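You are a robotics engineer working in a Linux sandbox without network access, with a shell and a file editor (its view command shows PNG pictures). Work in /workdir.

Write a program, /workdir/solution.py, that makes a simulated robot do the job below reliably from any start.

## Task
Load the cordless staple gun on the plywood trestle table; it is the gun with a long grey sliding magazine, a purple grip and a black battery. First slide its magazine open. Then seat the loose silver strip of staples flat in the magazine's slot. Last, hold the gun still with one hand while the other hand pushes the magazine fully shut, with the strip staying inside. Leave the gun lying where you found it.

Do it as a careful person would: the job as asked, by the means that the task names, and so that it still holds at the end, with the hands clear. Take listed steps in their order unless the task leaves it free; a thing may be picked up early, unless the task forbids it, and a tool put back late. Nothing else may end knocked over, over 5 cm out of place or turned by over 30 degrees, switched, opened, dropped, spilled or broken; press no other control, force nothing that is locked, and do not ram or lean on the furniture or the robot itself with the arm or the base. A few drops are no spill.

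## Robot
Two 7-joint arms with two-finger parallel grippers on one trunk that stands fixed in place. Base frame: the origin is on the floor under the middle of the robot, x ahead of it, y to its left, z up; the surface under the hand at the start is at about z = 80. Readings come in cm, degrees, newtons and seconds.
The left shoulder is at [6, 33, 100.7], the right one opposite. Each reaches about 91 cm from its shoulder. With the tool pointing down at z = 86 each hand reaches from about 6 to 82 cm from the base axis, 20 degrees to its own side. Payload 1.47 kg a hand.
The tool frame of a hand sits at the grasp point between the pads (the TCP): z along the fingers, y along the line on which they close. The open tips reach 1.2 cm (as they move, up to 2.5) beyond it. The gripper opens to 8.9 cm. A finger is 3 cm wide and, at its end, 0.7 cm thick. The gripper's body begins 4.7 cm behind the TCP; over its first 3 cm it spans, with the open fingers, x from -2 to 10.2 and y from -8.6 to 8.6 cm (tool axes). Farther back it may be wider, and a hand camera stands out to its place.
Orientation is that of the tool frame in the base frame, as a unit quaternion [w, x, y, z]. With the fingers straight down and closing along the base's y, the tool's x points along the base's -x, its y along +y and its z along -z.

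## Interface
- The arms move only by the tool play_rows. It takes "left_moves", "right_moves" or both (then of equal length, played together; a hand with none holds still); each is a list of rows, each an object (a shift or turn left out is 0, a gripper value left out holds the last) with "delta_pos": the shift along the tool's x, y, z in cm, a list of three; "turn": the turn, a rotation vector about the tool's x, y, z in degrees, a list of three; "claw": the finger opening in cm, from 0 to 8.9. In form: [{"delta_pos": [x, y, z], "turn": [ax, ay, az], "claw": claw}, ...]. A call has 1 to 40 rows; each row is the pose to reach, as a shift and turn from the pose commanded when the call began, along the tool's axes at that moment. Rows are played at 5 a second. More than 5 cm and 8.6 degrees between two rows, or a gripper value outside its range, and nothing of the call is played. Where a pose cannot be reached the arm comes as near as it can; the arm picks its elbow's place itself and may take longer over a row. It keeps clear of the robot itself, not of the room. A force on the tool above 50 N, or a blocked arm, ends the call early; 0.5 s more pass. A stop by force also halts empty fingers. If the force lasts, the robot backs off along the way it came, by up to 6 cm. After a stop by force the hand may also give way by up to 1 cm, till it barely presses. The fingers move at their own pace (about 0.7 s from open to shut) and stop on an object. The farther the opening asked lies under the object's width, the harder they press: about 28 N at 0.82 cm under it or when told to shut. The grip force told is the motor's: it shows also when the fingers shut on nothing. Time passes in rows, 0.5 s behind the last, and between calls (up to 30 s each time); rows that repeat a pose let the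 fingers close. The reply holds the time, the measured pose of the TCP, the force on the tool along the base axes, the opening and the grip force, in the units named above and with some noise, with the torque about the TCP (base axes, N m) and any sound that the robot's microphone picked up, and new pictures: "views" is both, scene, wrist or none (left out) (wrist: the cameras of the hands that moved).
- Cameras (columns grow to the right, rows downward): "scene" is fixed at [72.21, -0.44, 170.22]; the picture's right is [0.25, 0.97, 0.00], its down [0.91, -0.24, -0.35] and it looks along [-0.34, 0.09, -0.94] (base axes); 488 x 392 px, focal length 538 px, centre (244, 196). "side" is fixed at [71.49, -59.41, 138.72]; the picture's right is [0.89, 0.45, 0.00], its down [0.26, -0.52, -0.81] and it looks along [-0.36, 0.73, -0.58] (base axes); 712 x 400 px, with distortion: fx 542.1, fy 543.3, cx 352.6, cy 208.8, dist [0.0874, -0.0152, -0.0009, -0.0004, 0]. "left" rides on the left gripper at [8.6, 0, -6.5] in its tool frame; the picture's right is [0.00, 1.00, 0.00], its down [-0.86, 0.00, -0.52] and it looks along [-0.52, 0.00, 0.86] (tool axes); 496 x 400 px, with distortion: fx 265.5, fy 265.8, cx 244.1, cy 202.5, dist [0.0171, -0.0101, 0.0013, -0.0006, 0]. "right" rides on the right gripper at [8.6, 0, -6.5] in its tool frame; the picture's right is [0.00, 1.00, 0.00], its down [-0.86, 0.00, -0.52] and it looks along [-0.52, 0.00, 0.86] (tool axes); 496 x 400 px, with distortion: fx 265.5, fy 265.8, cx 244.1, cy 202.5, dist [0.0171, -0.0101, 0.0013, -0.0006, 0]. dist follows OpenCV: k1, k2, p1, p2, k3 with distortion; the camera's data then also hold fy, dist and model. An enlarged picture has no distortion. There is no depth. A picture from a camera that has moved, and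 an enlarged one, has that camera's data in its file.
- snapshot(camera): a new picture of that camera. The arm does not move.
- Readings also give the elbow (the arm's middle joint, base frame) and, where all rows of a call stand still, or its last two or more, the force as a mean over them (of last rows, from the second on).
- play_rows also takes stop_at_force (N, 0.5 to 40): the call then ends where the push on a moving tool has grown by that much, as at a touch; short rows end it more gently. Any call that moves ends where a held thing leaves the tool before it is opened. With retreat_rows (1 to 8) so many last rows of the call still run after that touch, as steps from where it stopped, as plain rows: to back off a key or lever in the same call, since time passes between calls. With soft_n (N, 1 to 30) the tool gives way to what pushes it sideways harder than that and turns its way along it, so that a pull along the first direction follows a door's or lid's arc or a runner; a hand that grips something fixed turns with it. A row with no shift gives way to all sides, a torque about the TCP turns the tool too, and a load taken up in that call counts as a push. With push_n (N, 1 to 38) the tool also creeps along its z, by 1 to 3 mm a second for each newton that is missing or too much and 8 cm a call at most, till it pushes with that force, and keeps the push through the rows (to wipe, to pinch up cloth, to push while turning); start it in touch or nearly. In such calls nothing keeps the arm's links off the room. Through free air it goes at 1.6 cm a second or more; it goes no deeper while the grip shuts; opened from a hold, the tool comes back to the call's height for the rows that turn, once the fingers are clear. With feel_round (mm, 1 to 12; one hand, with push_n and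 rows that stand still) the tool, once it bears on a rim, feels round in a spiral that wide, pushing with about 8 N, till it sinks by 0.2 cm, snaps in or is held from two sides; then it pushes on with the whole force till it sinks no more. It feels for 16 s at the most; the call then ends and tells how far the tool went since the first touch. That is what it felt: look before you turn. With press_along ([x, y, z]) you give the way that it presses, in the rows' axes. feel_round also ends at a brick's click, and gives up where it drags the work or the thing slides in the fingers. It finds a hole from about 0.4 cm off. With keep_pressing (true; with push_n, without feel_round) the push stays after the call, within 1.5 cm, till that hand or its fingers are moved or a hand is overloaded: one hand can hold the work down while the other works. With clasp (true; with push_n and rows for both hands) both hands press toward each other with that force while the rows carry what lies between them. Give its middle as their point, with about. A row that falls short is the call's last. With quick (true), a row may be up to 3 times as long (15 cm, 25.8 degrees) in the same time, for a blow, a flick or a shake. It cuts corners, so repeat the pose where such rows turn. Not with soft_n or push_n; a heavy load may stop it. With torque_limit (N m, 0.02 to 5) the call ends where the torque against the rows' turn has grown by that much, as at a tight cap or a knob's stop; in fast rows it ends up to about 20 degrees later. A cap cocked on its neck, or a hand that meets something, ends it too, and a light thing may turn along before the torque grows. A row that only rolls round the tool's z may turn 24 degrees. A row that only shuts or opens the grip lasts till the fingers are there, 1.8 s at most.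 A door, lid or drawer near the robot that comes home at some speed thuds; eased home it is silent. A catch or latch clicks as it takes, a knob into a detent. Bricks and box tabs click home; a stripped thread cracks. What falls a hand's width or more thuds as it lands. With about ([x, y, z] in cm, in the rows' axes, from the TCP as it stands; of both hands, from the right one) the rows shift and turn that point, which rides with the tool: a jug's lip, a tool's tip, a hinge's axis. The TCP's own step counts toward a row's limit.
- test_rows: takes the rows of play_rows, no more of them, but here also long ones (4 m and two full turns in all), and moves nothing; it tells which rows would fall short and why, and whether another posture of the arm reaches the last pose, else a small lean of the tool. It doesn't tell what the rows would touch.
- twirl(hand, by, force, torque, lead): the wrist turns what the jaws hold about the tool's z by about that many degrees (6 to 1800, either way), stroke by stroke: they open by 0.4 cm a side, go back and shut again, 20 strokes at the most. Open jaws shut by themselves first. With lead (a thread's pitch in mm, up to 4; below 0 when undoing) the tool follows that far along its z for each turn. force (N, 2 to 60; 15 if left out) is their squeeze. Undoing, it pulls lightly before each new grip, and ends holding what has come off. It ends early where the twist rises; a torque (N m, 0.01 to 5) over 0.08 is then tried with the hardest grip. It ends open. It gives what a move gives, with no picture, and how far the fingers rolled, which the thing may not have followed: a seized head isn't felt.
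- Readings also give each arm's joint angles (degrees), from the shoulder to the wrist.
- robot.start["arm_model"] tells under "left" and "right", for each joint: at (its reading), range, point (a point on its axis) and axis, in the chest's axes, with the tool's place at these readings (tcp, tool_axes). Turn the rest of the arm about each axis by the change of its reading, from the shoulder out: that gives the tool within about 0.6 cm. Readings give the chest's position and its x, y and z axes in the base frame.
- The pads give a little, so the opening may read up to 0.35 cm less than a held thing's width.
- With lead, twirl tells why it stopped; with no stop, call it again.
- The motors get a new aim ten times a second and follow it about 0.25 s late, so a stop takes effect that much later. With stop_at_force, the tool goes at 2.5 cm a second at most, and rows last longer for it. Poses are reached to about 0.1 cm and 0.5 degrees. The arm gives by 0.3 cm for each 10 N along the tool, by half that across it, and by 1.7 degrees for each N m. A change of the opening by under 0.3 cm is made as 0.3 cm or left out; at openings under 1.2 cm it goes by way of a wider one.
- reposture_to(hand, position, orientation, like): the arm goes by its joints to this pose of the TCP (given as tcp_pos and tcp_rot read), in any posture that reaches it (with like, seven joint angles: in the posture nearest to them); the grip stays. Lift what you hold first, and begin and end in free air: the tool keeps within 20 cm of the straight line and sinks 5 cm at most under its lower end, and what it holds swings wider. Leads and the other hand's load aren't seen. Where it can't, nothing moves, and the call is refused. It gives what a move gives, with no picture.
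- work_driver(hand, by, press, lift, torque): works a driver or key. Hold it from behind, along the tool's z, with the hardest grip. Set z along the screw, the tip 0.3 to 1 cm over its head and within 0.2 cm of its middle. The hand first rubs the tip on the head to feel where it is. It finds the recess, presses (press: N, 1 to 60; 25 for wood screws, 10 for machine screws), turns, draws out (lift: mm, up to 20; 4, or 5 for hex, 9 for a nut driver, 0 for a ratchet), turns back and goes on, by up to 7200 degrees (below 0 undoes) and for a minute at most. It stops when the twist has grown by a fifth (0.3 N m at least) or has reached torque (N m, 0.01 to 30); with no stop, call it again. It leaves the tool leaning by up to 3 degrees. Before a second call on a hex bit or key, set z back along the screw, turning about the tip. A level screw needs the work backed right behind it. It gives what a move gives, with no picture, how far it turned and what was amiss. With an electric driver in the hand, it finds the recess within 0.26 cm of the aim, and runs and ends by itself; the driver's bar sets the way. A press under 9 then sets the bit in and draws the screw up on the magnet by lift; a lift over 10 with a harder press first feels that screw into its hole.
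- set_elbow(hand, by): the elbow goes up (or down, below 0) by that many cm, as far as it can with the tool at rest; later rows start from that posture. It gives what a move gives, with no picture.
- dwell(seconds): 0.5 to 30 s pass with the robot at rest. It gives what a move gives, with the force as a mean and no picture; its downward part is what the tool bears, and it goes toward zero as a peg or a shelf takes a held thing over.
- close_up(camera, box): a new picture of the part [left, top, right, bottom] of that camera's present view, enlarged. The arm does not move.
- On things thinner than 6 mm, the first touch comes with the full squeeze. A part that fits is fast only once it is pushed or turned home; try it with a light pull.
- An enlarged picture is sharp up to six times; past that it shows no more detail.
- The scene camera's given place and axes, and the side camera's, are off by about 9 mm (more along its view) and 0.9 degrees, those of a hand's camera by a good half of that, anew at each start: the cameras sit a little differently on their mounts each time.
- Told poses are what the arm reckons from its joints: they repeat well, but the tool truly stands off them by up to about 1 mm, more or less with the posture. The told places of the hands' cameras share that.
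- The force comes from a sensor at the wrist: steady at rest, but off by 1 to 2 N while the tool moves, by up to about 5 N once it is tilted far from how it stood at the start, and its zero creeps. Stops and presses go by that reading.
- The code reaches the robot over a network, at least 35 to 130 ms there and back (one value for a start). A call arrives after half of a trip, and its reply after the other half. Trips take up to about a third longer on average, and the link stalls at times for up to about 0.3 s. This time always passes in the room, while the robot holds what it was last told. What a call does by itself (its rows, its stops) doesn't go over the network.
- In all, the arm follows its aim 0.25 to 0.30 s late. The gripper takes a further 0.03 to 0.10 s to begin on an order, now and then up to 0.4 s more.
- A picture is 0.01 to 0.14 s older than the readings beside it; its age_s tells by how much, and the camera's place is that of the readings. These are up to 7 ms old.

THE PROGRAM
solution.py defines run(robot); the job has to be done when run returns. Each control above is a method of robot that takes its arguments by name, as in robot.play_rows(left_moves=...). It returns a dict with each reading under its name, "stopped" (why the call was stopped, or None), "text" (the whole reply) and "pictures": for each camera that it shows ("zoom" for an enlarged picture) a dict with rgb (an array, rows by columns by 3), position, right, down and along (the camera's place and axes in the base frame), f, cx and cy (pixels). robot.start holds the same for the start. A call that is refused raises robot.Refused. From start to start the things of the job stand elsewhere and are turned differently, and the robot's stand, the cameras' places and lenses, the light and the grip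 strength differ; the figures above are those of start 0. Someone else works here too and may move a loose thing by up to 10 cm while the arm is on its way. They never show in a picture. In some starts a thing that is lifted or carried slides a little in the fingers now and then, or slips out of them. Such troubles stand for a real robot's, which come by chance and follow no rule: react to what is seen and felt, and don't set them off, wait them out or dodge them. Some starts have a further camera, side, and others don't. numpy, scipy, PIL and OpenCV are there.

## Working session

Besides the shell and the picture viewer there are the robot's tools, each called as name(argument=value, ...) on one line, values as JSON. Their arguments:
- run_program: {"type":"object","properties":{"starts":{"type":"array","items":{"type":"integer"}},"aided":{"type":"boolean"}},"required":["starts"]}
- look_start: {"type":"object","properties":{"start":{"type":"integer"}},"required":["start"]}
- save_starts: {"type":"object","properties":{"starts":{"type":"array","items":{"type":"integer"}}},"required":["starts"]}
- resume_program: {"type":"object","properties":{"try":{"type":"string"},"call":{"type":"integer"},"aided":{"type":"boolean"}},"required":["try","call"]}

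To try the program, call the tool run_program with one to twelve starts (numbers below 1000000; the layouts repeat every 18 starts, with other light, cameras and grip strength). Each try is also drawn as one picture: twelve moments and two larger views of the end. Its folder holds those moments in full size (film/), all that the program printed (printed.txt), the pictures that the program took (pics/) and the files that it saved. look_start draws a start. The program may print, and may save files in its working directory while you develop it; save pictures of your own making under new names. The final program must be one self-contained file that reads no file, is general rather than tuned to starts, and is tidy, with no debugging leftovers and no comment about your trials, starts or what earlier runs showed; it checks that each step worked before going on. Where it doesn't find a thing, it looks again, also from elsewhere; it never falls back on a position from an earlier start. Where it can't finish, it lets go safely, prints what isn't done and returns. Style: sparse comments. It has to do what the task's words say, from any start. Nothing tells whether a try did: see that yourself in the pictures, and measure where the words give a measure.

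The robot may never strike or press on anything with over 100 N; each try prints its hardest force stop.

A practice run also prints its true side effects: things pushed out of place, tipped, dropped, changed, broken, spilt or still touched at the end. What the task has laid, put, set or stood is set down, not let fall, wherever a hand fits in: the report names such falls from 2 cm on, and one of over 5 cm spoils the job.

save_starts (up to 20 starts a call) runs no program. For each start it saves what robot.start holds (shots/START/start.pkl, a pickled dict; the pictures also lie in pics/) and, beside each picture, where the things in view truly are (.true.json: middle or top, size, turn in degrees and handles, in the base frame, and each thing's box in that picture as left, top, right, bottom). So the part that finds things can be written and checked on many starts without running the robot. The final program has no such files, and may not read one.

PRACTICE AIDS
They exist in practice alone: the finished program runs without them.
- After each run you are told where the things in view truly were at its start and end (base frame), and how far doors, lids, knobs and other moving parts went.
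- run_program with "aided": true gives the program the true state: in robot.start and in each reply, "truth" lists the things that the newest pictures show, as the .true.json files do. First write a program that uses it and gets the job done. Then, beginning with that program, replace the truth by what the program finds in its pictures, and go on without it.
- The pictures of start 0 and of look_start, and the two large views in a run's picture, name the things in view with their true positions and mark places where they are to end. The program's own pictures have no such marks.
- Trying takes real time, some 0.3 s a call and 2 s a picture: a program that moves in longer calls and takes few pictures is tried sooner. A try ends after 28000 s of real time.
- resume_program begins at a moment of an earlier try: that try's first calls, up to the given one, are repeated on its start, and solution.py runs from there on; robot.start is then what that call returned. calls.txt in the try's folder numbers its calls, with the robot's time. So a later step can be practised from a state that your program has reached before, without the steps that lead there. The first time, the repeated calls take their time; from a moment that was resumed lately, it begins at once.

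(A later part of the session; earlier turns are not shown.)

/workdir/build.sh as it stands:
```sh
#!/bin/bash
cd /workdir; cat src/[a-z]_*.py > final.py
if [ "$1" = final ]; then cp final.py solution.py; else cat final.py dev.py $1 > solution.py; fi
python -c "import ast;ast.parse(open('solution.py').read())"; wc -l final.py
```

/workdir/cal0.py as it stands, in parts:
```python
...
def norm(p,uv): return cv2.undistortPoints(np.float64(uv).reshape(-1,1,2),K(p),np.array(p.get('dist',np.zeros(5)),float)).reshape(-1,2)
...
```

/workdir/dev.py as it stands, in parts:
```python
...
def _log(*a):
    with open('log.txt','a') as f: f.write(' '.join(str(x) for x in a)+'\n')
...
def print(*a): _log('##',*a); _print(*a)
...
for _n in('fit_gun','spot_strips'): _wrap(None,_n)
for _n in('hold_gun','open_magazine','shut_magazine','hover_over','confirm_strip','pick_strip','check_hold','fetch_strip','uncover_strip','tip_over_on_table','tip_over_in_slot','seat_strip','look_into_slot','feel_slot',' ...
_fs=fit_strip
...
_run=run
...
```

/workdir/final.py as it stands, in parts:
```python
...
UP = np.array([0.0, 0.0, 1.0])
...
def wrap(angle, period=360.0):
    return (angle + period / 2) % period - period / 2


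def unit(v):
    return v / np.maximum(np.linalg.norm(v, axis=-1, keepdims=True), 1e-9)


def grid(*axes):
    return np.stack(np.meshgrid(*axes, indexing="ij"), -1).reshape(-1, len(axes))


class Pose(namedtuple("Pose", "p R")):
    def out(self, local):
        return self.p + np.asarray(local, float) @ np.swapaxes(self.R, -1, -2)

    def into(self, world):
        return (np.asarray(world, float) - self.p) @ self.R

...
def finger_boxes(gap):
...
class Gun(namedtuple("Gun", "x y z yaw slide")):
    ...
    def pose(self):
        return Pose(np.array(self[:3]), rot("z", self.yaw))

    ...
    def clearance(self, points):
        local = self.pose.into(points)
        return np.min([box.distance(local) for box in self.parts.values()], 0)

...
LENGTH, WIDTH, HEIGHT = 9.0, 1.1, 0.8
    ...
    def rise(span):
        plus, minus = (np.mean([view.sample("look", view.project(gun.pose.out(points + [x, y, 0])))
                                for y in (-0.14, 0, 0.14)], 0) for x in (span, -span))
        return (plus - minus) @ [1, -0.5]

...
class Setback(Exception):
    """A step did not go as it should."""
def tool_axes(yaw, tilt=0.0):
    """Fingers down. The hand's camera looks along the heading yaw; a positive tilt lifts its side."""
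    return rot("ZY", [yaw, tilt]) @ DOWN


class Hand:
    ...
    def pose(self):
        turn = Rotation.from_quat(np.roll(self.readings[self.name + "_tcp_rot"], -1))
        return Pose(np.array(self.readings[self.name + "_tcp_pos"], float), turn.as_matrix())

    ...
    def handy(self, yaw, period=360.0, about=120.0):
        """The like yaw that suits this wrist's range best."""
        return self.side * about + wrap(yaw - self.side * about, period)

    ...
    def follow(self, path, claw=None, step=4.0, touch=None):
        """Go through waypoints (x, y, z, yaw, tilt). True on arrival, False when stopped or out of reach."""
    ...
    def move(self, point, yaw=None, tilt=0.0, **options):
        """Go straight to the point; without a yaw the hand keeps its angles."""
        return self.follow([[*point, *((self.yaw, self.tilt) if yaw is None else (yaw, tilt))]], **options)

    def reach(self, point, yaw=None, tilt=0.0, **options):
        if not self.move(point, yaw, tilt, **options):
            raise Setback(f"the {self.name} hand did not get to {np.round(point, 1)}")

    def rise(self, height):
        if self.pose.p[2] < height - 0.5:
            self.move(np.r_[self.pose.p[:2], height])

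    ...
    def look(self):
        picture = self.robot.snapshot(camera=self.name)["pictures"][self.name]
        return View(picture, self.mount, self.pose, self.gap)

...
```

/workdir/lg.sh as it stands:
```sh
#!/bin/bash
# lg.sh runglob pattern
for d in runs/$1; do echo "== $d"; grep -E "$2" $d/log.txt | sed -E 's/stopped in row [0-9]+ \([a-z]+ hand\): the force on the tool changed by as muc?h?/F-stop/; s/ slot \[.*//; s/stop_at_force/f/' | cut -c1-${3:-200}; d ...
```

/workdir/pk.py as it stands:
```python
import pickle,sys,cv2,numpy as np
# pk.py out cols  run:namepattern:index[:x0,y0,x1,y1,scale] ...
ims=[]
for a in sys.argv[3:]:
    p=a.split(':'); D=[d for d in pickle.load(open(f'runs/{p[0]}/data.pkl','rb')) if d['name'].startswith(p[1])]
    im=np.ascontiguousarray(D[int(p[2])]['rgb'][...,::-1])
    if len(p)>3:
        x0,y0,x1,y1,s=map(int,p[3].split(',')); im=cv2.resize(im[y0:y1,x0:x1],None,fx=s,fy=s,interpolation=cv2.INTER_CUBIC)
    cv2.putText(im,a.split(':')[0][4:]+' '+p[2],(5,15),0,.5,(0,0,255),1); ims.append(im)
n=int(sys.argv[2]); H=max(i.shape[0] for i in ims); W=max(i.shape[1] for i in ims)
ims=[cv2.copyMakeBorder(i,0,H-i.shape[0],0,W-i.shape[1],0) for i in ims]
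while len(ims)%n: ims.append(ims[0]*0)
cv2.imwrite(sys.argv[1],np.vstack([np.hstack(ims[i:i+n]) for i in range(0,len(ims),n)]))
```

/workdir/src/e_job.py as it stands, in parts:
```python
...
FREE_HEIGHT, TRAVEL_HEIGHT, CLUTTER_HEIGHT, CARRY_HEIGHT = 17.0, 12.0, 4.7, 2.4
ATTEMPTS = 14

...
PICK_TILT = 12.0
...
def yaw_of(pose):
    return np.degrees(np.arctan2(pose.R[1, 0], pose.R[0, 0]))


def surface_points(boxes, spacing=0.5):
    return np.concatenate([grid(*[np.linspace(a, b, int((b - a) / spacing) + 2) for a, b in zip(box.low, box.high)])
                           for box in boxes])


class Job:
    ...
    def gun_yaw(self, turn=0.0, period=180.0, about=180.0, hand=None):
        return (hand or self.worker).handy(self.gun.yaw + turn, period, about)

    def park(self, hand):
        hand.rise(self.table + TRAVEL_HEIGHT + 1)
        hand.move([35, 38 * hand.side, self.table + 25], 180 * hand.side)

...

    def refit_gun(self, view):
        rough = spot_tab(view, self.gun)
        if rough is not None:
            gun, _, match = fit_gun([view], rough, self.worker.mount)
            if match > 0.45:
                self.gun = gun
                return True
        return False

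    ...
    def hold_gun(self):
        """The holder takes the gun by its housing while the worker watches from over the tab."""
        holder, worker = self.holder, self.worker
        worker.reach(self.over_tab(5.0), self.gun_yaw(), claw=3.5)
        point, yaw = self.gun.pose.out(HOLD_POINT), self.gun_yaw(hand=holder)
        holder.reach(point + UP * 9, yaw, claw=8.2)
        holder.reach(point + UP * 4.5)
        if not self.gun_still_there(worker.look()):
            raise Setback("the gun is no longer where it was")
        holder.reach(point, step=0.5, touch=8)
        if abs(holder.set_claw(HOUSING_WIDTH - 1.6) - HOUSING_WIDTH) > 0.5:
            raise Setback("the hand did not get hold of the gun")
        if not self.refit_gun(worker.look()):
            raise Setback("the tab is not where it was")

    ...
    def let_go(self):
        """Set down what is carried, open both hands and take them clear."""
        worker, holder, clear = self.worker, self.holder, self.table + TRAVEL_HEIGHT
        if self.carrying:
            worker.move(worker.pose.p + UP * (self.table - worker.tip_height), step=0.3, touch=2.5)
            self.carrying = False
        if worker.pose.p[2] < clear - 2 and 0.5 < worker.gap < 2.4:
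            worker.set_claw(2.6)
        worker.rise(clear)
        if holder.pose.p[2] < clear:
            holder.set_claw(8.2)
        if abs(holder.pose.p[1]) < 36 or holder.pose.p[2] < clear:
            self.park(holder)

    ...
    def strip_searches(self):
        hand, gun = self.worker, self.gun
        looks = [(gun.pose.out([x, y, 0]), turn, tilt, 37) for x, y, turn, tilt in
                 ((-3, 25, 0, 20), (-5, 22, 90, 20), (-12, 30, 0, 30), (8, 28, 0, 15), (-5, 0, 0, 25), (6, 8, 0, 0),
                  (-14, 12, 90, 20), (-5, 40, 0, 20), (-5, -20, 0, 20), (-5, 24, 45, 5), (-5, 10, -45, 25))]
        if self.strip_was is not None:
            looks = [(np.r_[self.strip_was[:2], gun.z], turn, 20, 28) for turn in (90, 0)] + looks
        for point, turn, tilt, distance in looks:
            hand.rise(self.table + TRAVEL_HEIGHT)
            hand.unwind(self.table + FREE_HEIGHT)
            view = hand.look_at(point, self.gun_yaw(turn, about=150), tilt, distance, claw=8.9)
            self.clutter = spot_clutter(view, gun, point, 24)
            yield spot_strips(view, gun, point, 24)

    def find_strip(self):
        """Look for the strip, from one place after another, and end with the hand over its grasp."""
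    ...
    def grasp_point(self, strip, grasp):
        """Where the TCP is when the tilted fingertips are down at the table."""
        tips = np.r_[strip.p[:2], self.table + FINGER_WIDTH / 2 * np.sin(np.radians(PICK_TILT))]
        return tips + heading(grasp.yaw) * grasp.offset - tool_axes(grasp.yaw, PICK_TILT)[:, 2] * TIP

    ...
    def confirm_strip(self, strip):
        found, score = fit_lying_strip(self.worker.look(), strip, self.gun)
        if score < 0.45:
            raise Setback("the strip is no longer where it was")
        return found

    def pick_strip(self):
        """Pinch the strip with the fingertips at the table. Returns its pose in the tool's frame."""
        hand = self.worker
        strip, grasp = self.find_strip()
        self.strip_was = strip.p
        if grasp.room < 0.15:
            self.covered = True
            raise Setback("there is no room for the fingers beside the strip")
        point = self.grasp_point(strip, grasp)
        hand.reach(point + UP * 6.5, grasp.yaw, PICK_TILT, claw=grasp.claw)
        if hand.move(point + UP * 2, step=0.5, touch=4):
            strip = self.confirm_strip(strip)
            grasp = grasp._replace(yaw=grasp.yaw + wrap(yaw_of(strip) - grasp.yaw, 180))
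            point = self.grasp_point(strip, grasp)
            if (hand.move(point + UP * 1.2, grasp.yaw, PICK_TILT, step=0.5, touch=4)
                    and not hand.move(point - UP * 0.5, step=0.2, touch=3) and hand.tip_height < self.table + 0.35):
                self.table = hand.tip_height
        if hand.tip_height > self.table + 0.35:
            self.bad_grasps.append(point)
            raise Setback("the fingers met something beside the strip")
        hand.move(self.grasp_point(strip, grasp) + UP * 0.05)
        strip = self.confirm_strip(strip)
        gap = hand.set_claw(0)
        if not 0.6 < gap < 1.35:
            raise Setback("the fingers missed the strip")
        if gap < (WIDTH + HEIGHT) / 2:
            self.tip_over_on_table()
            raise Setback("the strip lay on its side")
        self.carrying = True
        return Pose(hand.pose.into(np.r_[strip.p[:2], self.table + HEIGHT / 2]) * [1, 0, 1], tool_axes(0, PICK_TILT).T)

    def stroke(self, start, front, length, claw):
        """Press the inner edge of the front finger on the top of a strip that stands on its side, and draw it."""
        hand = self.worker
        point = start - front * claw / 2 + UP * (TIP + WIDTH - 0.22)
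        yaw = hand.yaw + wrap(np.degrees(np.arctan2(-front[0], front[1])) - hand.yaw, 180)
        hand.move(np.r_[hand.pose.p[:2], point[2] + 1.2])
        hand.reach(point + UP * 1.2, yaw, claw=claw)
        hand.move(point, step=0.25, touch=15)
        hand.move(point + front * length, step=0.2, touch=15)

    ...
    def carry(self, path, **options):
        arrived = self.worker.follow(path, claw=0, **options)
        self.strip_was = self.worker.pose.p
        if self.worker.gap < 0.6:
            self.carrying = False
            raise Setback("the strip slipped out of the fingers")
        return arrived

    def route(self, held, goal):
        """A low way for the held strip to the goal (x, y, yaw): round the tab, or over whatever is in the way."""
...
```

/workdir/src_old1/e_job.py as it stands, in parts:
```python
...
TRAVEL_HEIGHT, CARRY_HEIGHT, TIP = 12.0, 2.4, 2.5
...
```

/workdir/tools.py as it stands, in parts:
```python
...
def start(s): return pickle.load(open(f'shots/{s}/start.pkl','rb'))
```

```bash
cd /workdir && python - <<'E'
s=open('src/e_job.py').read()
s=s.replace('hand.move([35, 38 * hand.side, self.table + 25], 180 * hand.side)','hand.move([35, PARKED * hand.side, self.table + 25], 180 * hand.side)')
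s=s.replace('if abs(holder.pose.p[1]) < 36 or holder.pose.p[2] < clear:','if abs(holder.pose.p[1]) < PARKED - 2 or holder.pose.p[2] < clear:')
s=s.replace('ATTEMPTS = 14','PARKED = 50.0\nATTEMPTS = 14')
s=s.replace('(-5, 40, 0, 20), (-5, -20, 0, 20), (-5, 24, 45, 5)','(-5, 40, 0, 20), (-5, 24, 45, 5)')
s=s.replace('''    def refit_gun(self, view):''','''    def refit_gun(self, view, least=0.45):''').replace('if match > 0.45:','if match > least:')
s=s.replace('if not self.refit_gun(worker.look()):','if not self.refit_gun(worker.look(), least=0.3):')
old=s[s.index('    def pick_strip(self'):s.index("        hand.move(self.grasp_point(strip, grasp) + UP * 0.05)")]
new='''    def pick_strip(self):
        """Pinch the strip with the fingertips at the table. Returns its pose in the tool's frame."""
        hand, bare = self.worker, self.table + 0.55
        strip, grasp = self.find_strip()
        self.strip_was = strip.p
        if grasp.room < 0.15:
            self.covered |= not self.drag_clear(strip)
            raise Setback("there is no room for the fingers beside the strip")
        point = self.grasp_point(strip, grasp)
        hand.reach(point + UP * 6.5, grasp.yaw, PICK_TILT, claw=grasp.claw)
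        if hand.move(point + UP * 2, step=0.5, touch=4):
            strip = self.confirm_strip(strip)
            grasp = grasp._replace(yaw=grasp.yaw + wrap(yaw_of(strip) - grasp.yaw, 180))
            point = self.grasp_point(strip, grasp)
            if (hand.move(point + UP * 1.2, grasp.yaw, PICK_TILT, step=0.5, touch=4)
                    and not hand.move(point - UP * 0.6, step=0.2, touch=3) and hand.tip_height < bare):
                self.table = hand.tip_height
        if hand.tip_height > bare:
            self.bad_grasps.append(point)
            self.drag_clear(strip)
            raise Setback("the fingers met something beside the strip")
'''
s=s.replace(old,new)
s=s.replace('''    def stroke(self, start''','''    def drag_clear(self, strip):
        """Press the shut fingertips on the strip and draw it sideways, away from what hems it in."""
        hand, gun, across = self.worker, self.gun, strip.R[:, 1]
        flanks, open_table = strip.out(grid([-1.5, 0, 1.5], [-2.2, 0, 2.2], [1])), gun.pose.out([0, 25, 0])

        def merit(shift):
            points = flanks + across * shift
            to_clutter = np.linalg.norm(points[:, None, :2] - self.clutter, axis=-1).min(initial=9) - 1.3
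            return (min(gun.clearance(points).min(), to_clutter, 1.0) - 0.05 * abs(shift)
                    - 0.02 * np.linalg.norm(points.mean(0) - open_table))

        shift = max((-2.5, -2, -1.5, -1, 1, 1.5, 2, 2.5), key=merit)
        yaw, fingers = hand.handy(yaw_of(strip) + 90, 180, 110), surface_points(finger_boxes(0))
        for along in (0, -1.2, 1.2, -2.4, 2.4, -3.6, 3.6):
            top = strip.out([along, 1.1 * np.sign(shift), HEIGHT / 2 + TIP])
            if gun.clearance(Pose(top, tool_axes(yaw)).out(fingers)).min() > 0.2:
                break
        else:
            return False
        hand.rise(self.table + TRAVEL_HEIGHT - 1)
        hand.reach(top + UP * 7, yaw, claw=0)
        hand.move(top + UP * 1, step=0.5, touch=3)
        if hand.move(top - UP * 0.4, step=0.15, touch=3) or hand.pose.p[2] > top[2] + 0.6:
            return False
        hand.follow([[*hand.pose.p - UP * 0.15 + across * by, yaw, 0] for by in (0, shift)], step=0.2, touch=15)
        return True

    def stroke(self, start''')
open('src/e_job.py','w').write(s)
s=open('dev.py').read()
s=s.replace("'gun_still_there'):","'gun_still_there','drag_clear'):")
open('dev.py','w').write(s)
E
cat > x7.py <<'E'

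# lay the strip beside obstacles, then let the job recover
_seat=Job.seat_strip
def _lay(self,held):
    if not _R['lays']: return _seat(self,held)
    x,y,a,push=_R['lays'].pop(0); hand,gun=self.worker,self.gun
    yaw=self.gun_yaw(a,about=100); push=gun.pose.R@np.r_[push,0]
    goal=gun.pose.out([x,y,0])-tool_axes(yaw,PICK_TILT)@held.p
    self.carry(self.route(held,np.r_[goal[:2],yaw]),step=3.)
    self.let_go(); self.covered=False
    # shove it against the obstacle with shut fingers
    c=gun.pose.out([x,y,0]); c[2]=self.table+TIP+HEIGHT
    u=unit(push); yw=hand.handy(a+gun.yaw+90,180,110)
    hand.reach(c-u*1.1+UP*7,yw,claw=0); hand.move(c-u*1.1-UP*.4,step=.3,touch=3)
    hand.follow([[*hand.pose.p-UP*.15+push*k,yw,0] for k in (0,1)],step=.2,touch=8)
    hand.rise(self.table+12); hand.look(); s=_T['staple strip']
    _log('## LAID',(x,y,a),'->',np.round(gun.pose.into(s['centre']),1),s['yaw'],s['tilt'])
    raise Setback('test lay')
Job.seat_strip=_lay
def _experiment(robot):
    A=(5.2,7,90,(2.2,0)); B=(-11.8,17.5,0,(0,-3.0)); C=(-12.9,35,0,(0,2.9)); Dd=(5.0,3,90,(-2.4,0)); Ee=(2,37.5,0,(0,3.0)); F=(-5.2,12.9,90,(-3.2,0))
    k=int(np.sum(robot.start['pictures']['scene']['rgb'],dtype=np.int64))
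    _R['lays']=LAYS(A,B,C,Dd,Ee,F); _run(robot)
E
echo "LAYS=lambda A,B,C,D,E,F:[A,B,C]" > x7a.py; cat x7.py x7a.py > x7x.py; ./build.sh x7x.py
```

```text
1047 final.py
```

run_program(starts=[19,27], aided=true)

```text
start 19: the program ran to its end; ended at 331 s after 201 calls; force stops 0; side effects: none; picture: runs/031_start19/film.png
truly, at the start (base frame, cm): staple gun magazine middle [47.9, -15.7, 83.3], slid to 0.0 (shut 0.0, open 11.0); staple strip middle [54.2, 10.5, 80.4], turned -69.0 degrees; staple gun magazine top [47.9, -17.5, 82.5], turned 90.0 degrees; staple gun middle [42.2, -19.6, 82.6], turned -180.0 degrees; staple gun trigger middle [39.0, -22.0, 82.2], slid to -0.0 (shut 0.0, open 0.7); stapler safety nose middle [51.3, -28.2, 82.6], slid to -0.0 (shut 0.0, open 0.8); staple gun battery release catch middle [36.1, -5.6, 85.2], turned to -0.0 degrees (shut 0.0, open 10.0); staple gun battery middle [36.1, -6.6, 82.6], turned -180.0 degrees; blue underlay piece middle [62.0, -19.0, 81.9], turned 90.0 degrees; plywood subfloor panel middle [62.0, -19.0, 80.9], turned 90.0 degrees; seam roller wheel middle [35.0, 23.0, 81.9], turned to 0.0 degrees (shut 0.0, open 360.0); blistered cork panel middle [50.0, 35.0, 80.7], turned 90.0 degrees; damp pine board middle [78.0, -17.0, 80.9], turned 90.0 degrees; seam roller middle [32.9, 36.3, 81.5], turned 90.0 degrees
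truly, at the end (base frame, cm): staple gun magazine middle [47.7, -15.7, 83.3], slid to 0.0 (shut 0.0, open 11.0); staple strip middle [47.8, -17.4, 83.1], turned -89.0 degrees; staple gun magazine top [47.8, -17.4, 82.5], turned 91.0 degrees; staple gun middle [42.0, -19.6, 82.6], turned -179.0 degrees; staple gun trigger middle [38.9, -22.0, 82.2], slid to -0.0 (shut 0.0, open 0.7); staple gun battery release catch middle [35.8, -5.6, 85.2], turned to -0.0 degrees (shut 0.0, open 10.0); staple gun battery middle [35.8, -6.6, 82.6], turned -179.0 degrees; stapler safety nose middle [51.3, -28.1, 82.6], slid to -0.0 (shut 0.0, open 0.8); blue underlay piece middle [62.0, -19.0, 81.9], turned 90.0 degrees; plywood subfloor panel middle [62.0, -19.0, 80.9], turned 90.0 degrees; damp pine board middle [78.0, -17.0, 80.9], turned 90.0 degrees
truly, parts that move: staple gun magazine slides from 0 (shut) to 110 (open) mm: 0 at the start, 0 to 110 on the way, 0 at the end; staple gun trigger slides from 0 (shut) to 7 (open) mm: -0 at the start, -0 to -0 on the way, -0 at the end; stapler safety nose slides from 0 (shut) to 8 (open) mm: -0 at the start, -0 to -0 on the way, -0 at the end; staple gun battery release catch turns from 0 (shut) to 10 (open) degrees: -0 at the start, -0 to -0 on the way, -0 at the end; seam roller wheel turns from 0 (shut) to 360 (open) degrees: 0 at the start, 0 to 0 on the way, 0 at the end; sander pad turns from 0 (shut) to 360 (open) degrees: 0 at the start, 0 to 0 on the way, 0 at the end
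Setback: test lay
Setback: the fingers met something beside the strip
Setback: the strip slipped out of the fingers
Setback: the strip lay on its side
Setback: the strip slipped out of the fingers
The gun is loaded and shut.

start 27: the program ran to its end; ended at 1208 s after 659 calls; force stops 0; side effects: none; picture: runs/031_start27/film.png
truly, at the start (base frame, cm): staple gun magazine middle [57.9, -5.7, 83.3], slid to 0.0 (shut 0.0, open 11.0); staple strip middle [61.3, 15.1, 80.4], turned 125.0 degrees; staple gun magazine top [57.9, -7.5, 82.5], turned 90.0 degrees; staple gun middle [52.2, -9.6, 82.6], turned -180.0 degrees; staple gun trigger middle [49.0, -12.0, 82.2], slid to -0.0 (shut 0.0, open 0.7); stapler safety nose middle [61.3, -18.2, 82.6], slid to -0.0 (shut 0.0, open 0.8); staple gun battery release catch middle [46.1, 4.4, 85.2], turned to -0.0 degrees (shut 0.0, open 10.0); staple gun battery middle [46.1, 3.4, 82.6], turned -180.0 degrees; seam roller wheel middle [45.0, 33.0, 81.9], turned to 0.0 degrees (shut 0.0, open 360.0); blue underlay piece middle [72.0, -9.0, 81.9], turned 90.0 degrees; plywood subfloor panel middle [72.0, -9.0, 80.9], turned 90.0 degrees
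truly, at the end (base frame, cm): staple gun magazine middle [57.7, -3.1, 83.3], slid to 2.19 (shut 0.0, open 11.0); staple strip middle [44.9, 30.7, 80.4], turned 0.0 degrees; staple gun magazine top [57.7, -4.9, 82.5], turned 91.0 degrees; staple gun middle [52.0, -9.3, 82.6], turned -179.0 degrees; staple gun battery release catch middle [45.8, 4.7, 85.2], turned to -0.0 degrees (shut 0.0, open 10.0); staple gun battery middle [45.8, 3.7, 82.6], turned -179.0 degrees; seam roller wheel middle [45.0, 33.0, 81.9], turned to 0.0 degrees (shut 0.0, open 360.0); staple gun trigger middle [48.9, -11.7, 82.2], slid to -0.0 (shut 0.0, open 0.7)
truly, parts that move: staple gun magazine slides from 0 (shut) to 110 (open) mm: 0 at the start, 0 to 110 on the way, 21.9 at the end; staple gun trigger slides from 0 (shut) to 7 (open) mm: -0 at the start, -0 to -0 on the way, -0 at the end; stapler safety nose slides from 0 (shut) to 8 (open) mm: -0 at the start, -0 to -0 on the way, -0 at the end; staple gun battery release catch turns from 0 (shut) to 10 (open) degrees: -0 at the start, -0 to -0 on the way, -0 at the end; seam roller wheel turns from 0 (shut) to 360 (open) degrees: 0 at the start, 0 to 0 on the way, 0 at the end; sander pad turns from 0 (shut) to 360 (open) degrees: 0 at the start, 0 to 0 on the way, 0 at the end
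Setback: the strip is no longer where it was
Setback: the strip does not sit well in the fingers
Setback: test lay
Setback: the fingers met something beside the strip
Setback: test lay
Setback: there is no room for the fingers beside the strip
Setback: the strip does not sit well in the fingers
Setback: test lay
Setback: the strip was not found
Setback: the strip is no longer where it was
Setback: the strip was not found
Setback: the strip was not found
Setback: the strip was not found
Setback: the strip was not found
The gun is not loaded and shut: the strip was not found.
```

```bash
cd /workdir && ./lg.sh '031*' 'LAID|drag_clear|pick_strip|##|fit check_hold|left the tool|tip_over' 150 | sed -E "s/(pick_strip|uncover_strip|tip_over_[a-z_]+) (P.*|None) T strip/\1/; s/F \[.*the comm.* \[\]/SLIP/" | head -48; grep -E 'spot_strips|hover_over' runs/031_start27/log.txt | sed -E 's/p0.0//g; s/, 80.[0-9]+\]/]/g' | cut -c1-120 | sed -n '18,24p;34,46p'
```

```text
== runs/031_start19
t70.3 pick_strip ([54.1, 10.5, 80.4], -69.0, 0)
  fit check_hold (P[52.76, -6.41, 82.78]y91p-1.5, 0.76)
## LAID (5.2, 7, 90) -> [7.4 7.  0.5] -90.0 0
## Setback: test lay
t127.1 drag_clear True T strip ([53.2, -10.1, 80.4], -90.0, 0)
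## Setback: the fingers met something beside the strip
t155.3 pick_strip ([53.0, -10.0, 80.4], -90.0, 0)
  fit check_hold (P[52.74, -6.18, 82.69]y90p0.5, 0.82)
t162.7 left {} [52.06, 6.57, 85.23] SLIP T strip ([53.2
## Setback: the strip slipped out of the fingers
t195.6 tip_over_on_table ([53.2, 4.4, 80.4], -10.0, 0)
## Setback: the strip lay on its side
t226.9 pick_strip ([53.2, 4.4, 80.4], -10.0, 0)
  fit check_hold (P[52.72, -6.33, 82.68]y90p0.4, 0.84)
t236.3 left {} [43.17, 12.67, 85.44] SLIP T strip ([45.
## Setback: the strip slipped out of the fingers
t265.0 pick_strip ([45.5, 11.6, 80.4], -55.0, 0)
  fit check_hold (P[52.78, -6.39, 82.56]y91p1.6, 0.80)
## The gun is loaded and shut.
== runs/031_start27
## Setback: the strip is no longer where it was
t89.6 pick_strip ([61.7, 7.4, 80.4], 125.0, 0)
  fit check_hold (P[62.86, 3.98, 82.74]y90p-0.2, 0.23)
## Setback: the strip does not sit well in the fingers
t127.1 pick_strip ([62.9, 3.4, 80.4], 91.0, 0)
  fit check_hold (P[62.98, 3.79, 82.75]y91p0.8, 0.87)
## LAID (5.2, 7, 90) -> [7.4 6.9 0.6] 91.0 0
## Setback: test lay
t183.3 drag_clear True T strip ([62.8, -0.3, 80.4], 91.0, 0)
## Setback: the fingers met something beside the strip
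t207.2 pick_strip ([62.7, -0.2, 80.4], 91.0, 0)
  fit check_hold (P[62.95, 3.83, 82.88]y91p0.0, 0.86)
## LAID (-11.8, 17.5, 0) -> [-11.6  14.6   0.6] -180.0 0
## Setback: test lay
t271.4 drag_clear True T strip ([46.1, 9.7, 80.4], -180.0, 0)
## Setback: there is no room for the fingers beside the strip
t298.1 pick_strip ([46.1, 9.9, 80.4], 180.0, 0)
  fit check_hold (P[62.88, 3.81, 82.77]y90p-0.1, 0.82)
## Setback: the strip does not sit well in the fingers
t334.6 pick_strip ([62.9, 3.8, 80.4], -90.0, 0)
  fit check_hold (P[62.85, 3.79, 82.96]y91p0.1, 0.85)
## LAID (-12.9, 35, 0) -> [-12.7  38.    0.6] 0.0 0
## Setback: test lay
## Setback: the strip was not found
## Setback: the strip is no longer where it was
## Setback: the strip was not found
## Setback: the strip was not found
t257.6 hover_over (P[46.03, 7.34]y0, (0.14, 3.40, 3.00, -0.43)) T strip ([46.1, 7.3], -180.0, 0) slot [57.8, 3.8, 82.5] 
t282.6 spot_strips ((P[45.92, 9.84]y1, 0.82), (P[33.79, 9.22]y141, 0.39), (P[33.93, 10.78]y140, 0.25)) 
t287.1 spot_strips ((P[45.95, 9.87]y1, 0.82), (P[36.61, 9.75]y92, 0.53), (P[36.5, 7.02]y89, 0.41)) 
t287.1 hover_over (P[45.95, 9.87]y1, (0.54, 2.40, 2.00, 0.48)) T strip ([46.0, 9.8], -180.0, 0) slot [57.8, 3.8, 82.5] 1
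t320.5 spot_strips ((P[62.88, 3.89]y91, 0.86), (P[55.52, 4.96]y88, 0.15), (P[82.08, 3.31]y92, 0.00)) 
t323.3 spot_strips ((P[62.92, 3.86]y90, 0.82), (P[64.01, 2.36]y118, 0.42), (P[72.36, 4.11]y179, 0.10)) 
t323.3 hover_over (P[62.92, 3.86]y90, (90.47, 0.20, 2.00, 0.85)) T strip ([63.0, 3.8], -90.0, 0) slot [57.8, 3.8, 82.5] 
t413.1 spot_strips ((P[66.03, -17.04]y99, 0.12), (P[66.02, -1.05]y82, 0.10), (P[50.76, 1.9]y-0, 0.08)) 
t418.0 spot_strips ((P[52.97, 1.97]y0, 0.03), (P[66.04, -1.31]y97, 0.00), (P[57.32, 10.2]y-1, 0.00)) 
t422.5 spot_strips ((P[44.81, 30.66]y0, 0.78), (P[32.95, 28.81]y168, 0.39), (P[33.99, 26.58]y142, 0.33)) 
t425.9 spot_strips ((P[44.78, 30.85]y0, 0.61), (P[41.48, 36.96]y19, 0.22), (P[43.15, 37.31]y9, 0.20)) 
t433.6 spot_strips ((P[32.91, 11.09]y175, 0.48), (P[33.54, 9.24]y149, 0.31), (P[60.87, 10.3]y0, 0.04)) 
t471.9 spot_strips ((P[44.79, 30.63]y-0, 0.47), (P[32.85, 26.91]y174, 0.46), (P[33.68, 24.32]y137, 0.27)) 
t476.5 spot_strips ((P[44.77, 30.75]y-1, 0.31), (P[41.47, 37.71]y14, 0.27), (P[33.58, 22.89]y105, 0.14)) 
t479.5 spot_strips ((P[44.7, 30.92]y0, 0.52), (P[33.8, 18.2]y143, 0.28), (P[41.93, 38.04]y55, 0.26)) 
t484.1 spot_strips ((P[39.79, 33.61]y88, 0.48), (P[44.83, 30.96]y-0, 0.46), (P[35.96, 14.55]y107, 0.44)) 
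t488.9 spot_strips ((P[43.89, 42.76]y102, 0.50), (P[25.9, 21.73]y170, 0.39), (P[44.82, 30.98]y-2, 0.31)) 
t492.7 spot_strips ((P[44.98, 30.83]y0, 0.68), (P[78.05, 24.64]y-0, 0.25), (P[72.02, 3.93]y1, 0.04)) 
t501.2 spot_strips ((P[43.28, 39.85]y52, 0.46), (P[44.24, 41.76]y64, 0.36), (P[44.79, 30.67]y0, 0.32)) 
t501.2 hover_over None T strip ([44.9, 30.7], 0.0, 0) slot [57.7, -4.9, 82.5] 2.19
```

```bash
cd /workdir && python - <<'E'
import pickle
D=pickle.load(open('/workdir/runs/031_start27/data.pkl','rb'))
H=[d for d in D if d['name'].startswith('check_hold')]
print(H[0]['truth']['staple strip'],H[0]['tool'][0])
print([i for i,d in enumerate([d for d in D if d['name'].startswith('hover')])][-1], len([d for d in D if d['name'].startswith('confirm')]))
E
grep -n "fit confirm" runs/031_start27/log.txt | cut -c1-90 | sed -n '1,4p;$p';  python pk.py v1.png 3 031_start27:check_hold:0 031_start27:check_hold:1 031_start27:confirm:2 031_start27:confirm:-1 031_start27:hover:8 031_start27:hover:9
```

```text
{'name': 'staple strip', 'centre': [62.9, 3.5, 81.8], 'size': [9.0, 1.1, 0.8], 'yaw': 91.0, 'tilt': 18, 'foot_top_z': [80.0, 83.5]} [62.91  1.07 85.11]
45 13
12:  fit confirm_strip (P[60.81, 15.4, 80.21]y125p0.0, 0.06)
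20:  fit confirm_strip (P[61.52, 7.53, 80.21]y125p0.0, 0.85)
23:  fit confirm_strip (P[61.53, 7.54, 80.21]y125p0.0, 0.84)
39:  fit confirm_strip (P[62.89, 3.41, 80.21]y91p0.0, 0.84)
185:  fit confirm_strip (P[31.79, 16.48, 80.21]y167p0.0, 0.40)
```

View /workdir/v1.png

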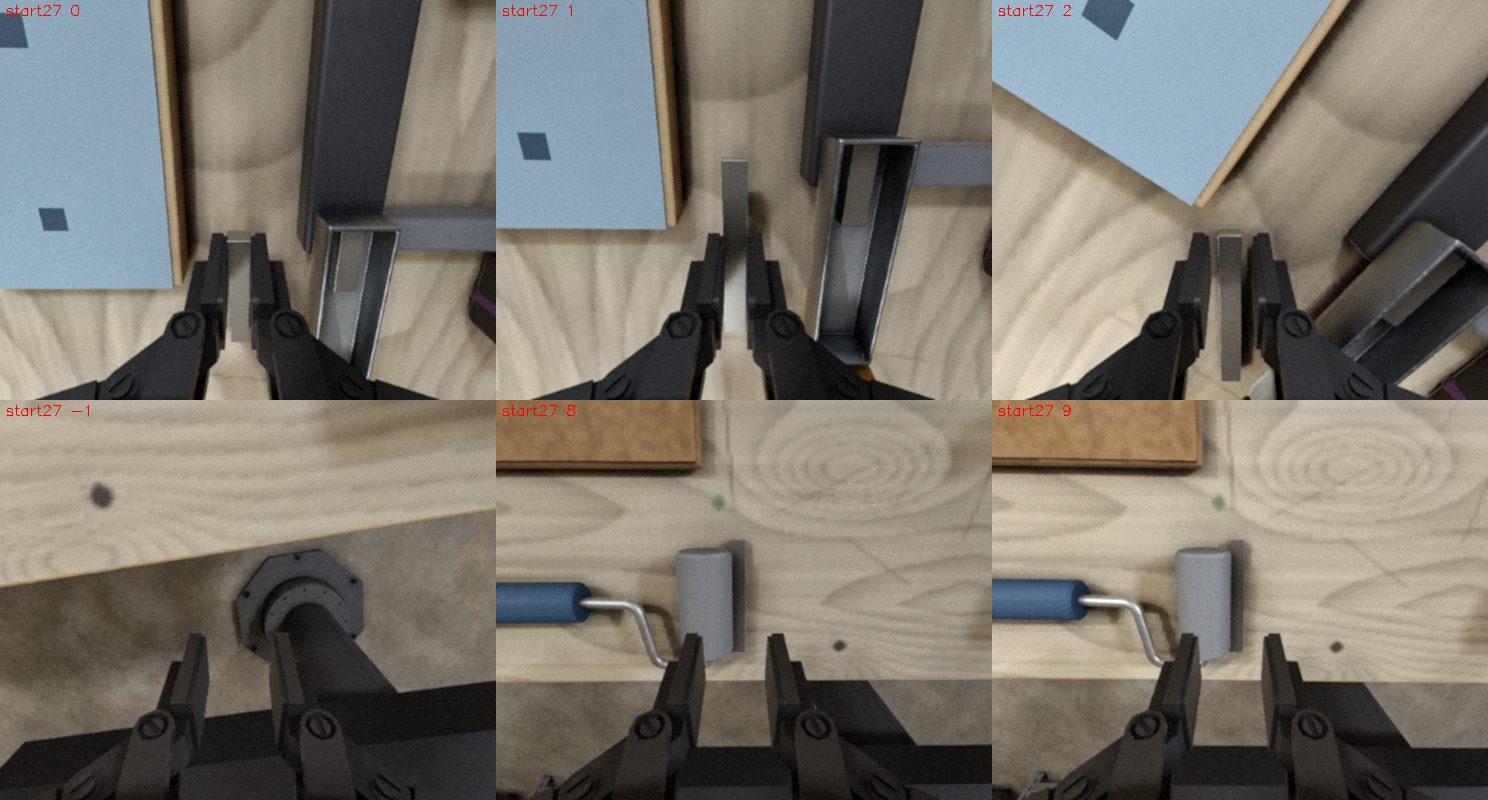

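```bash
cd /workdir && echo "LAYS=lambda A,B,C,D,E,F:[D,(2,37.5,0,(0,2.6)),F,(-12.9,35,0,(0,1.9))]" > x7a.py; cat x7.py x7a.py > x7x.py; ./build.sh x7x.py
```

```text
1047 final.py
```

run_program(starts=[23,29], aided=true)

```text
start 23: the program ran to its end; ended at 488 s after 290 calls; force stops 0; side effects: none; picture: runs/032_start23/film.png
truly, at the start (base frame, cm): staple gun magazine middle [57.9, -10.7, 83.3], slid to 0.0 (shut 0.0, open 11.0); staple strip middle [51.8, 12.2, 80.4], turned 79.0 degrees; staple gun magazine top [57.9, -12.5, 82.5], turned 90.0 degrees; staple gun middle [52.2, -14.6, 82.6], turned -180.0 degrees; seam roller wheel middle [45.0, 28.0, 81.9], turned to 0.0 degrees (shut 0.0, open 360.0); staple gun battery release catch middle [46.1, -0.6, 85.2], turned to -0.0 degrees (shut 0.0, open 10.0); staple gun battery middle [46.1, -1.6, 82.6], turned -180.0 degrees; staple gun trigger middle [49.0, -17.0, 82.2], slid to -0.0 (shut 0.0, open 0.7); seam roller middle [42.9, 41.3, 81.5], turned 90.0 degrees; blistered cork panel middle [60.0, 40.0, 80.7], turned 90.0 degrees; stapler safety nose middle [61.3, -23.2, 82.6], slid to -0.0 (shut 0.0, open 0.8)
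truly, at the end (base frame, cm): staple gun magazine middle [57.8, -10.7, 83.3], slid to 0.0 (shut 0.0, open 11.0); staple strip middle [57.8, -12.5, 83.1], turned 90.0 degrees; staple gun magazine top [57.8, -12.5, 82.5], turned 91.0 degrees; staple gun middle [52.1, -14.7, 82.6], turned -179.0 degrees; staple gun trigger middle [49.0, -17.1, 82.2], slid to -0.0 (shut 0.0, open 0.7); staple gun battery release catch middle [45.9, -0.7, 85.2], turned to -0.0 degrees (shut 0.0, open 10.0); staple gun battery middle [45.9, -1.7, 82.6], turned -179.0 degrees; stapler safety nose middle [61.3, -23.2, 82.6], slid to -0.0 (shut 0.0, open 0.8); blue underlay piece middle [72.0, -14.0, 81.9], turned 90.0 degrees; plywood subfloor panel middle [72.0, -14.0, 80.9], turned 90.0 degrees; damp pine board middle [88.0, -12.0, 80.9], turned 90.0 degrees
truly, parts that move: staple gun magazine slides from 0 (shut) to 110 (open) mm: 0 at the start, 0 to 110 on the way, 0 at the end; seam roller wheel turns from 0 (shut) to 360 (open) degrees: 0 at the start, -20.3 to 0 on the way, -14.3 at the end; staple gun battery release catch turns from 0 (shut) to 10 (open) degrees: -0 at the start, -0 to -0 on the way, -0 at the end; staple gun trigger slides from 0 (shut) to 7 (open) mm: -0 at the start, -0 to -0 on the way, -0 at the end; stapler safety nose slides from 0 (shut) to 8 (open) mm: -0 at the start, -0 to -0 on the way, -0 at the end; sander pad turns from 0 (shut) to 360 (open) degrees: 0 at the start, 0 to 0 on the way, 0 at the end
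Setback: the left hand did not get to [64.  -9.2 90.4]
Setback: the left hand did not get to [57.7 -1.2 90.3]
Setback: the left hand did not get to [57.7 -1.2 90.3]
Setback: the left hand did not get to [57.7 -1.2 90.3]
Setback: the left hand did not get to [57.7 -1.3 90.3]
Setback: the left hand did not get to [57.7 -1.2 90.3]
Setback: test lay
Setback: the fingers met something beside the strip
Setback: test lay
Setback: the strip does not sit well in the fingers
Setback: test lay
Setback: the fingers met something beside the strip
The gun is loaded and shut.

start 29: the program ran to its end; ended at 515 s after 269 calls; force stops 0; side effects: none; picture: runs/032_start29/film.png
truly, at the start (base frame, cm): staple gun magazine middle [57.9, -5.7, 83.3], slid to 0.0 (shut 0.0, open 11.0); staple strip middle [64.4, 23.6, 80.4], turned -95.0 degrees; staple gun magazine top [57.9, -7.5, 82.5], turned 90.0 degrees; staple gun middle [52.2, -9.6, 82.6], turned -180.0 degrees; staple gun battery release catch middle [46.1, 4.4, 85.2], turned to -0.0 degrees (shut 0.0, open 10.0); staple gun trigger middle [49.0, -12.0, 82.2], slid to -0.0 (shut 0.0, open 0.7); staple gun battery middle [46.1, 3.4, 82.6], turned -180.0 degrees; seam roller wheel middle [45.0, 33.0, 81.9], turned to 0.0 degrees (shut 0.0, open 360.0); stapler safety nose middle [61.3, -18.2, 82.6], slid to -0.0 (shut 0.0, open 0.8)
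truly, at the end (base frame, cm): staple gun magazine middle [57.9, -5.8, 83.3], slid to 0.0 (shut 0.0, open 11.0); staple strip middle [57.9, -7.7, 83.1], turned -90.0 degrees; staple gun magazine top [57.9, -7.6, 82.5], turned 90.0 degrees; staple gun middle [52.1, -9.7, 82.6], turned -180.0 degrees; staple gun trigger middle [49.0, -12.1, 82.2], slid to -0.0 (shut 0.0, open 0.7); staple gun battery release catch middle [46.0, 4.3, 85.2], turned to -0.0 degrees (shut 0.0, open 10.0); staple gun battery middle [46.0, 3.3, 82.6], turned -180.0 degrees; stapler safety nose middle [61.3, -18.3, 82.6], slid to -0.0 (shut 0.0, open 0.8); blue underlay piece middle [72.0, -9.0, 81.9], turned 90.0 degrees; plywood subfloor panel middle [72.0, -9.0, 80.9], turned 90.0 degrees; damp pine board middle [88.0, -7.0, 80.9], turned 90.0 degrees
truly, parts that move: staple gun magazine slides from 0 (shut) to 110 (open) mm: 0 at the start, 0 to 110 on the way, 0 at the end; staple gun battery release catch turns from 0 (shut) to 10 (open) degrees: -0 at the start, -0 to -0 on the way, -0 at the end; staple gun trigger slides from 0 (shut) to 7 (open) mm: -0 at the start, -0 to -0 on the way, -0 at the end; seam roller wheel turns from 0 (shut) to 360 (open) degrees: 0 at the start, -18 to 0 on the way, -13.3 at the end; stapler safety nose slides from 0 (shut) to 8 (open) mm: -0 at the start, -0 to -0 on the way, -0 at the end; sander pad turns from 0 (shut) to 360 (open) degrees: 0 at the start, 0 to 0 on the way, 0 at the end; glue gun battery release catch turns from 0 (shut) to 10 (open) degrees: -0 at the start, -0 to -0 on the way, -0 at the end
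Setback: test lay
Setback: there is no room for the fingers beside the strip
Setback: test lay
Setback: the fingers met something beside the strip
Setback: test lay
Setback: the strip does not sit well in the fingers
Setback: test lay
Setback: the fingers met something beside the strip
The gun is loaded and shut.
```

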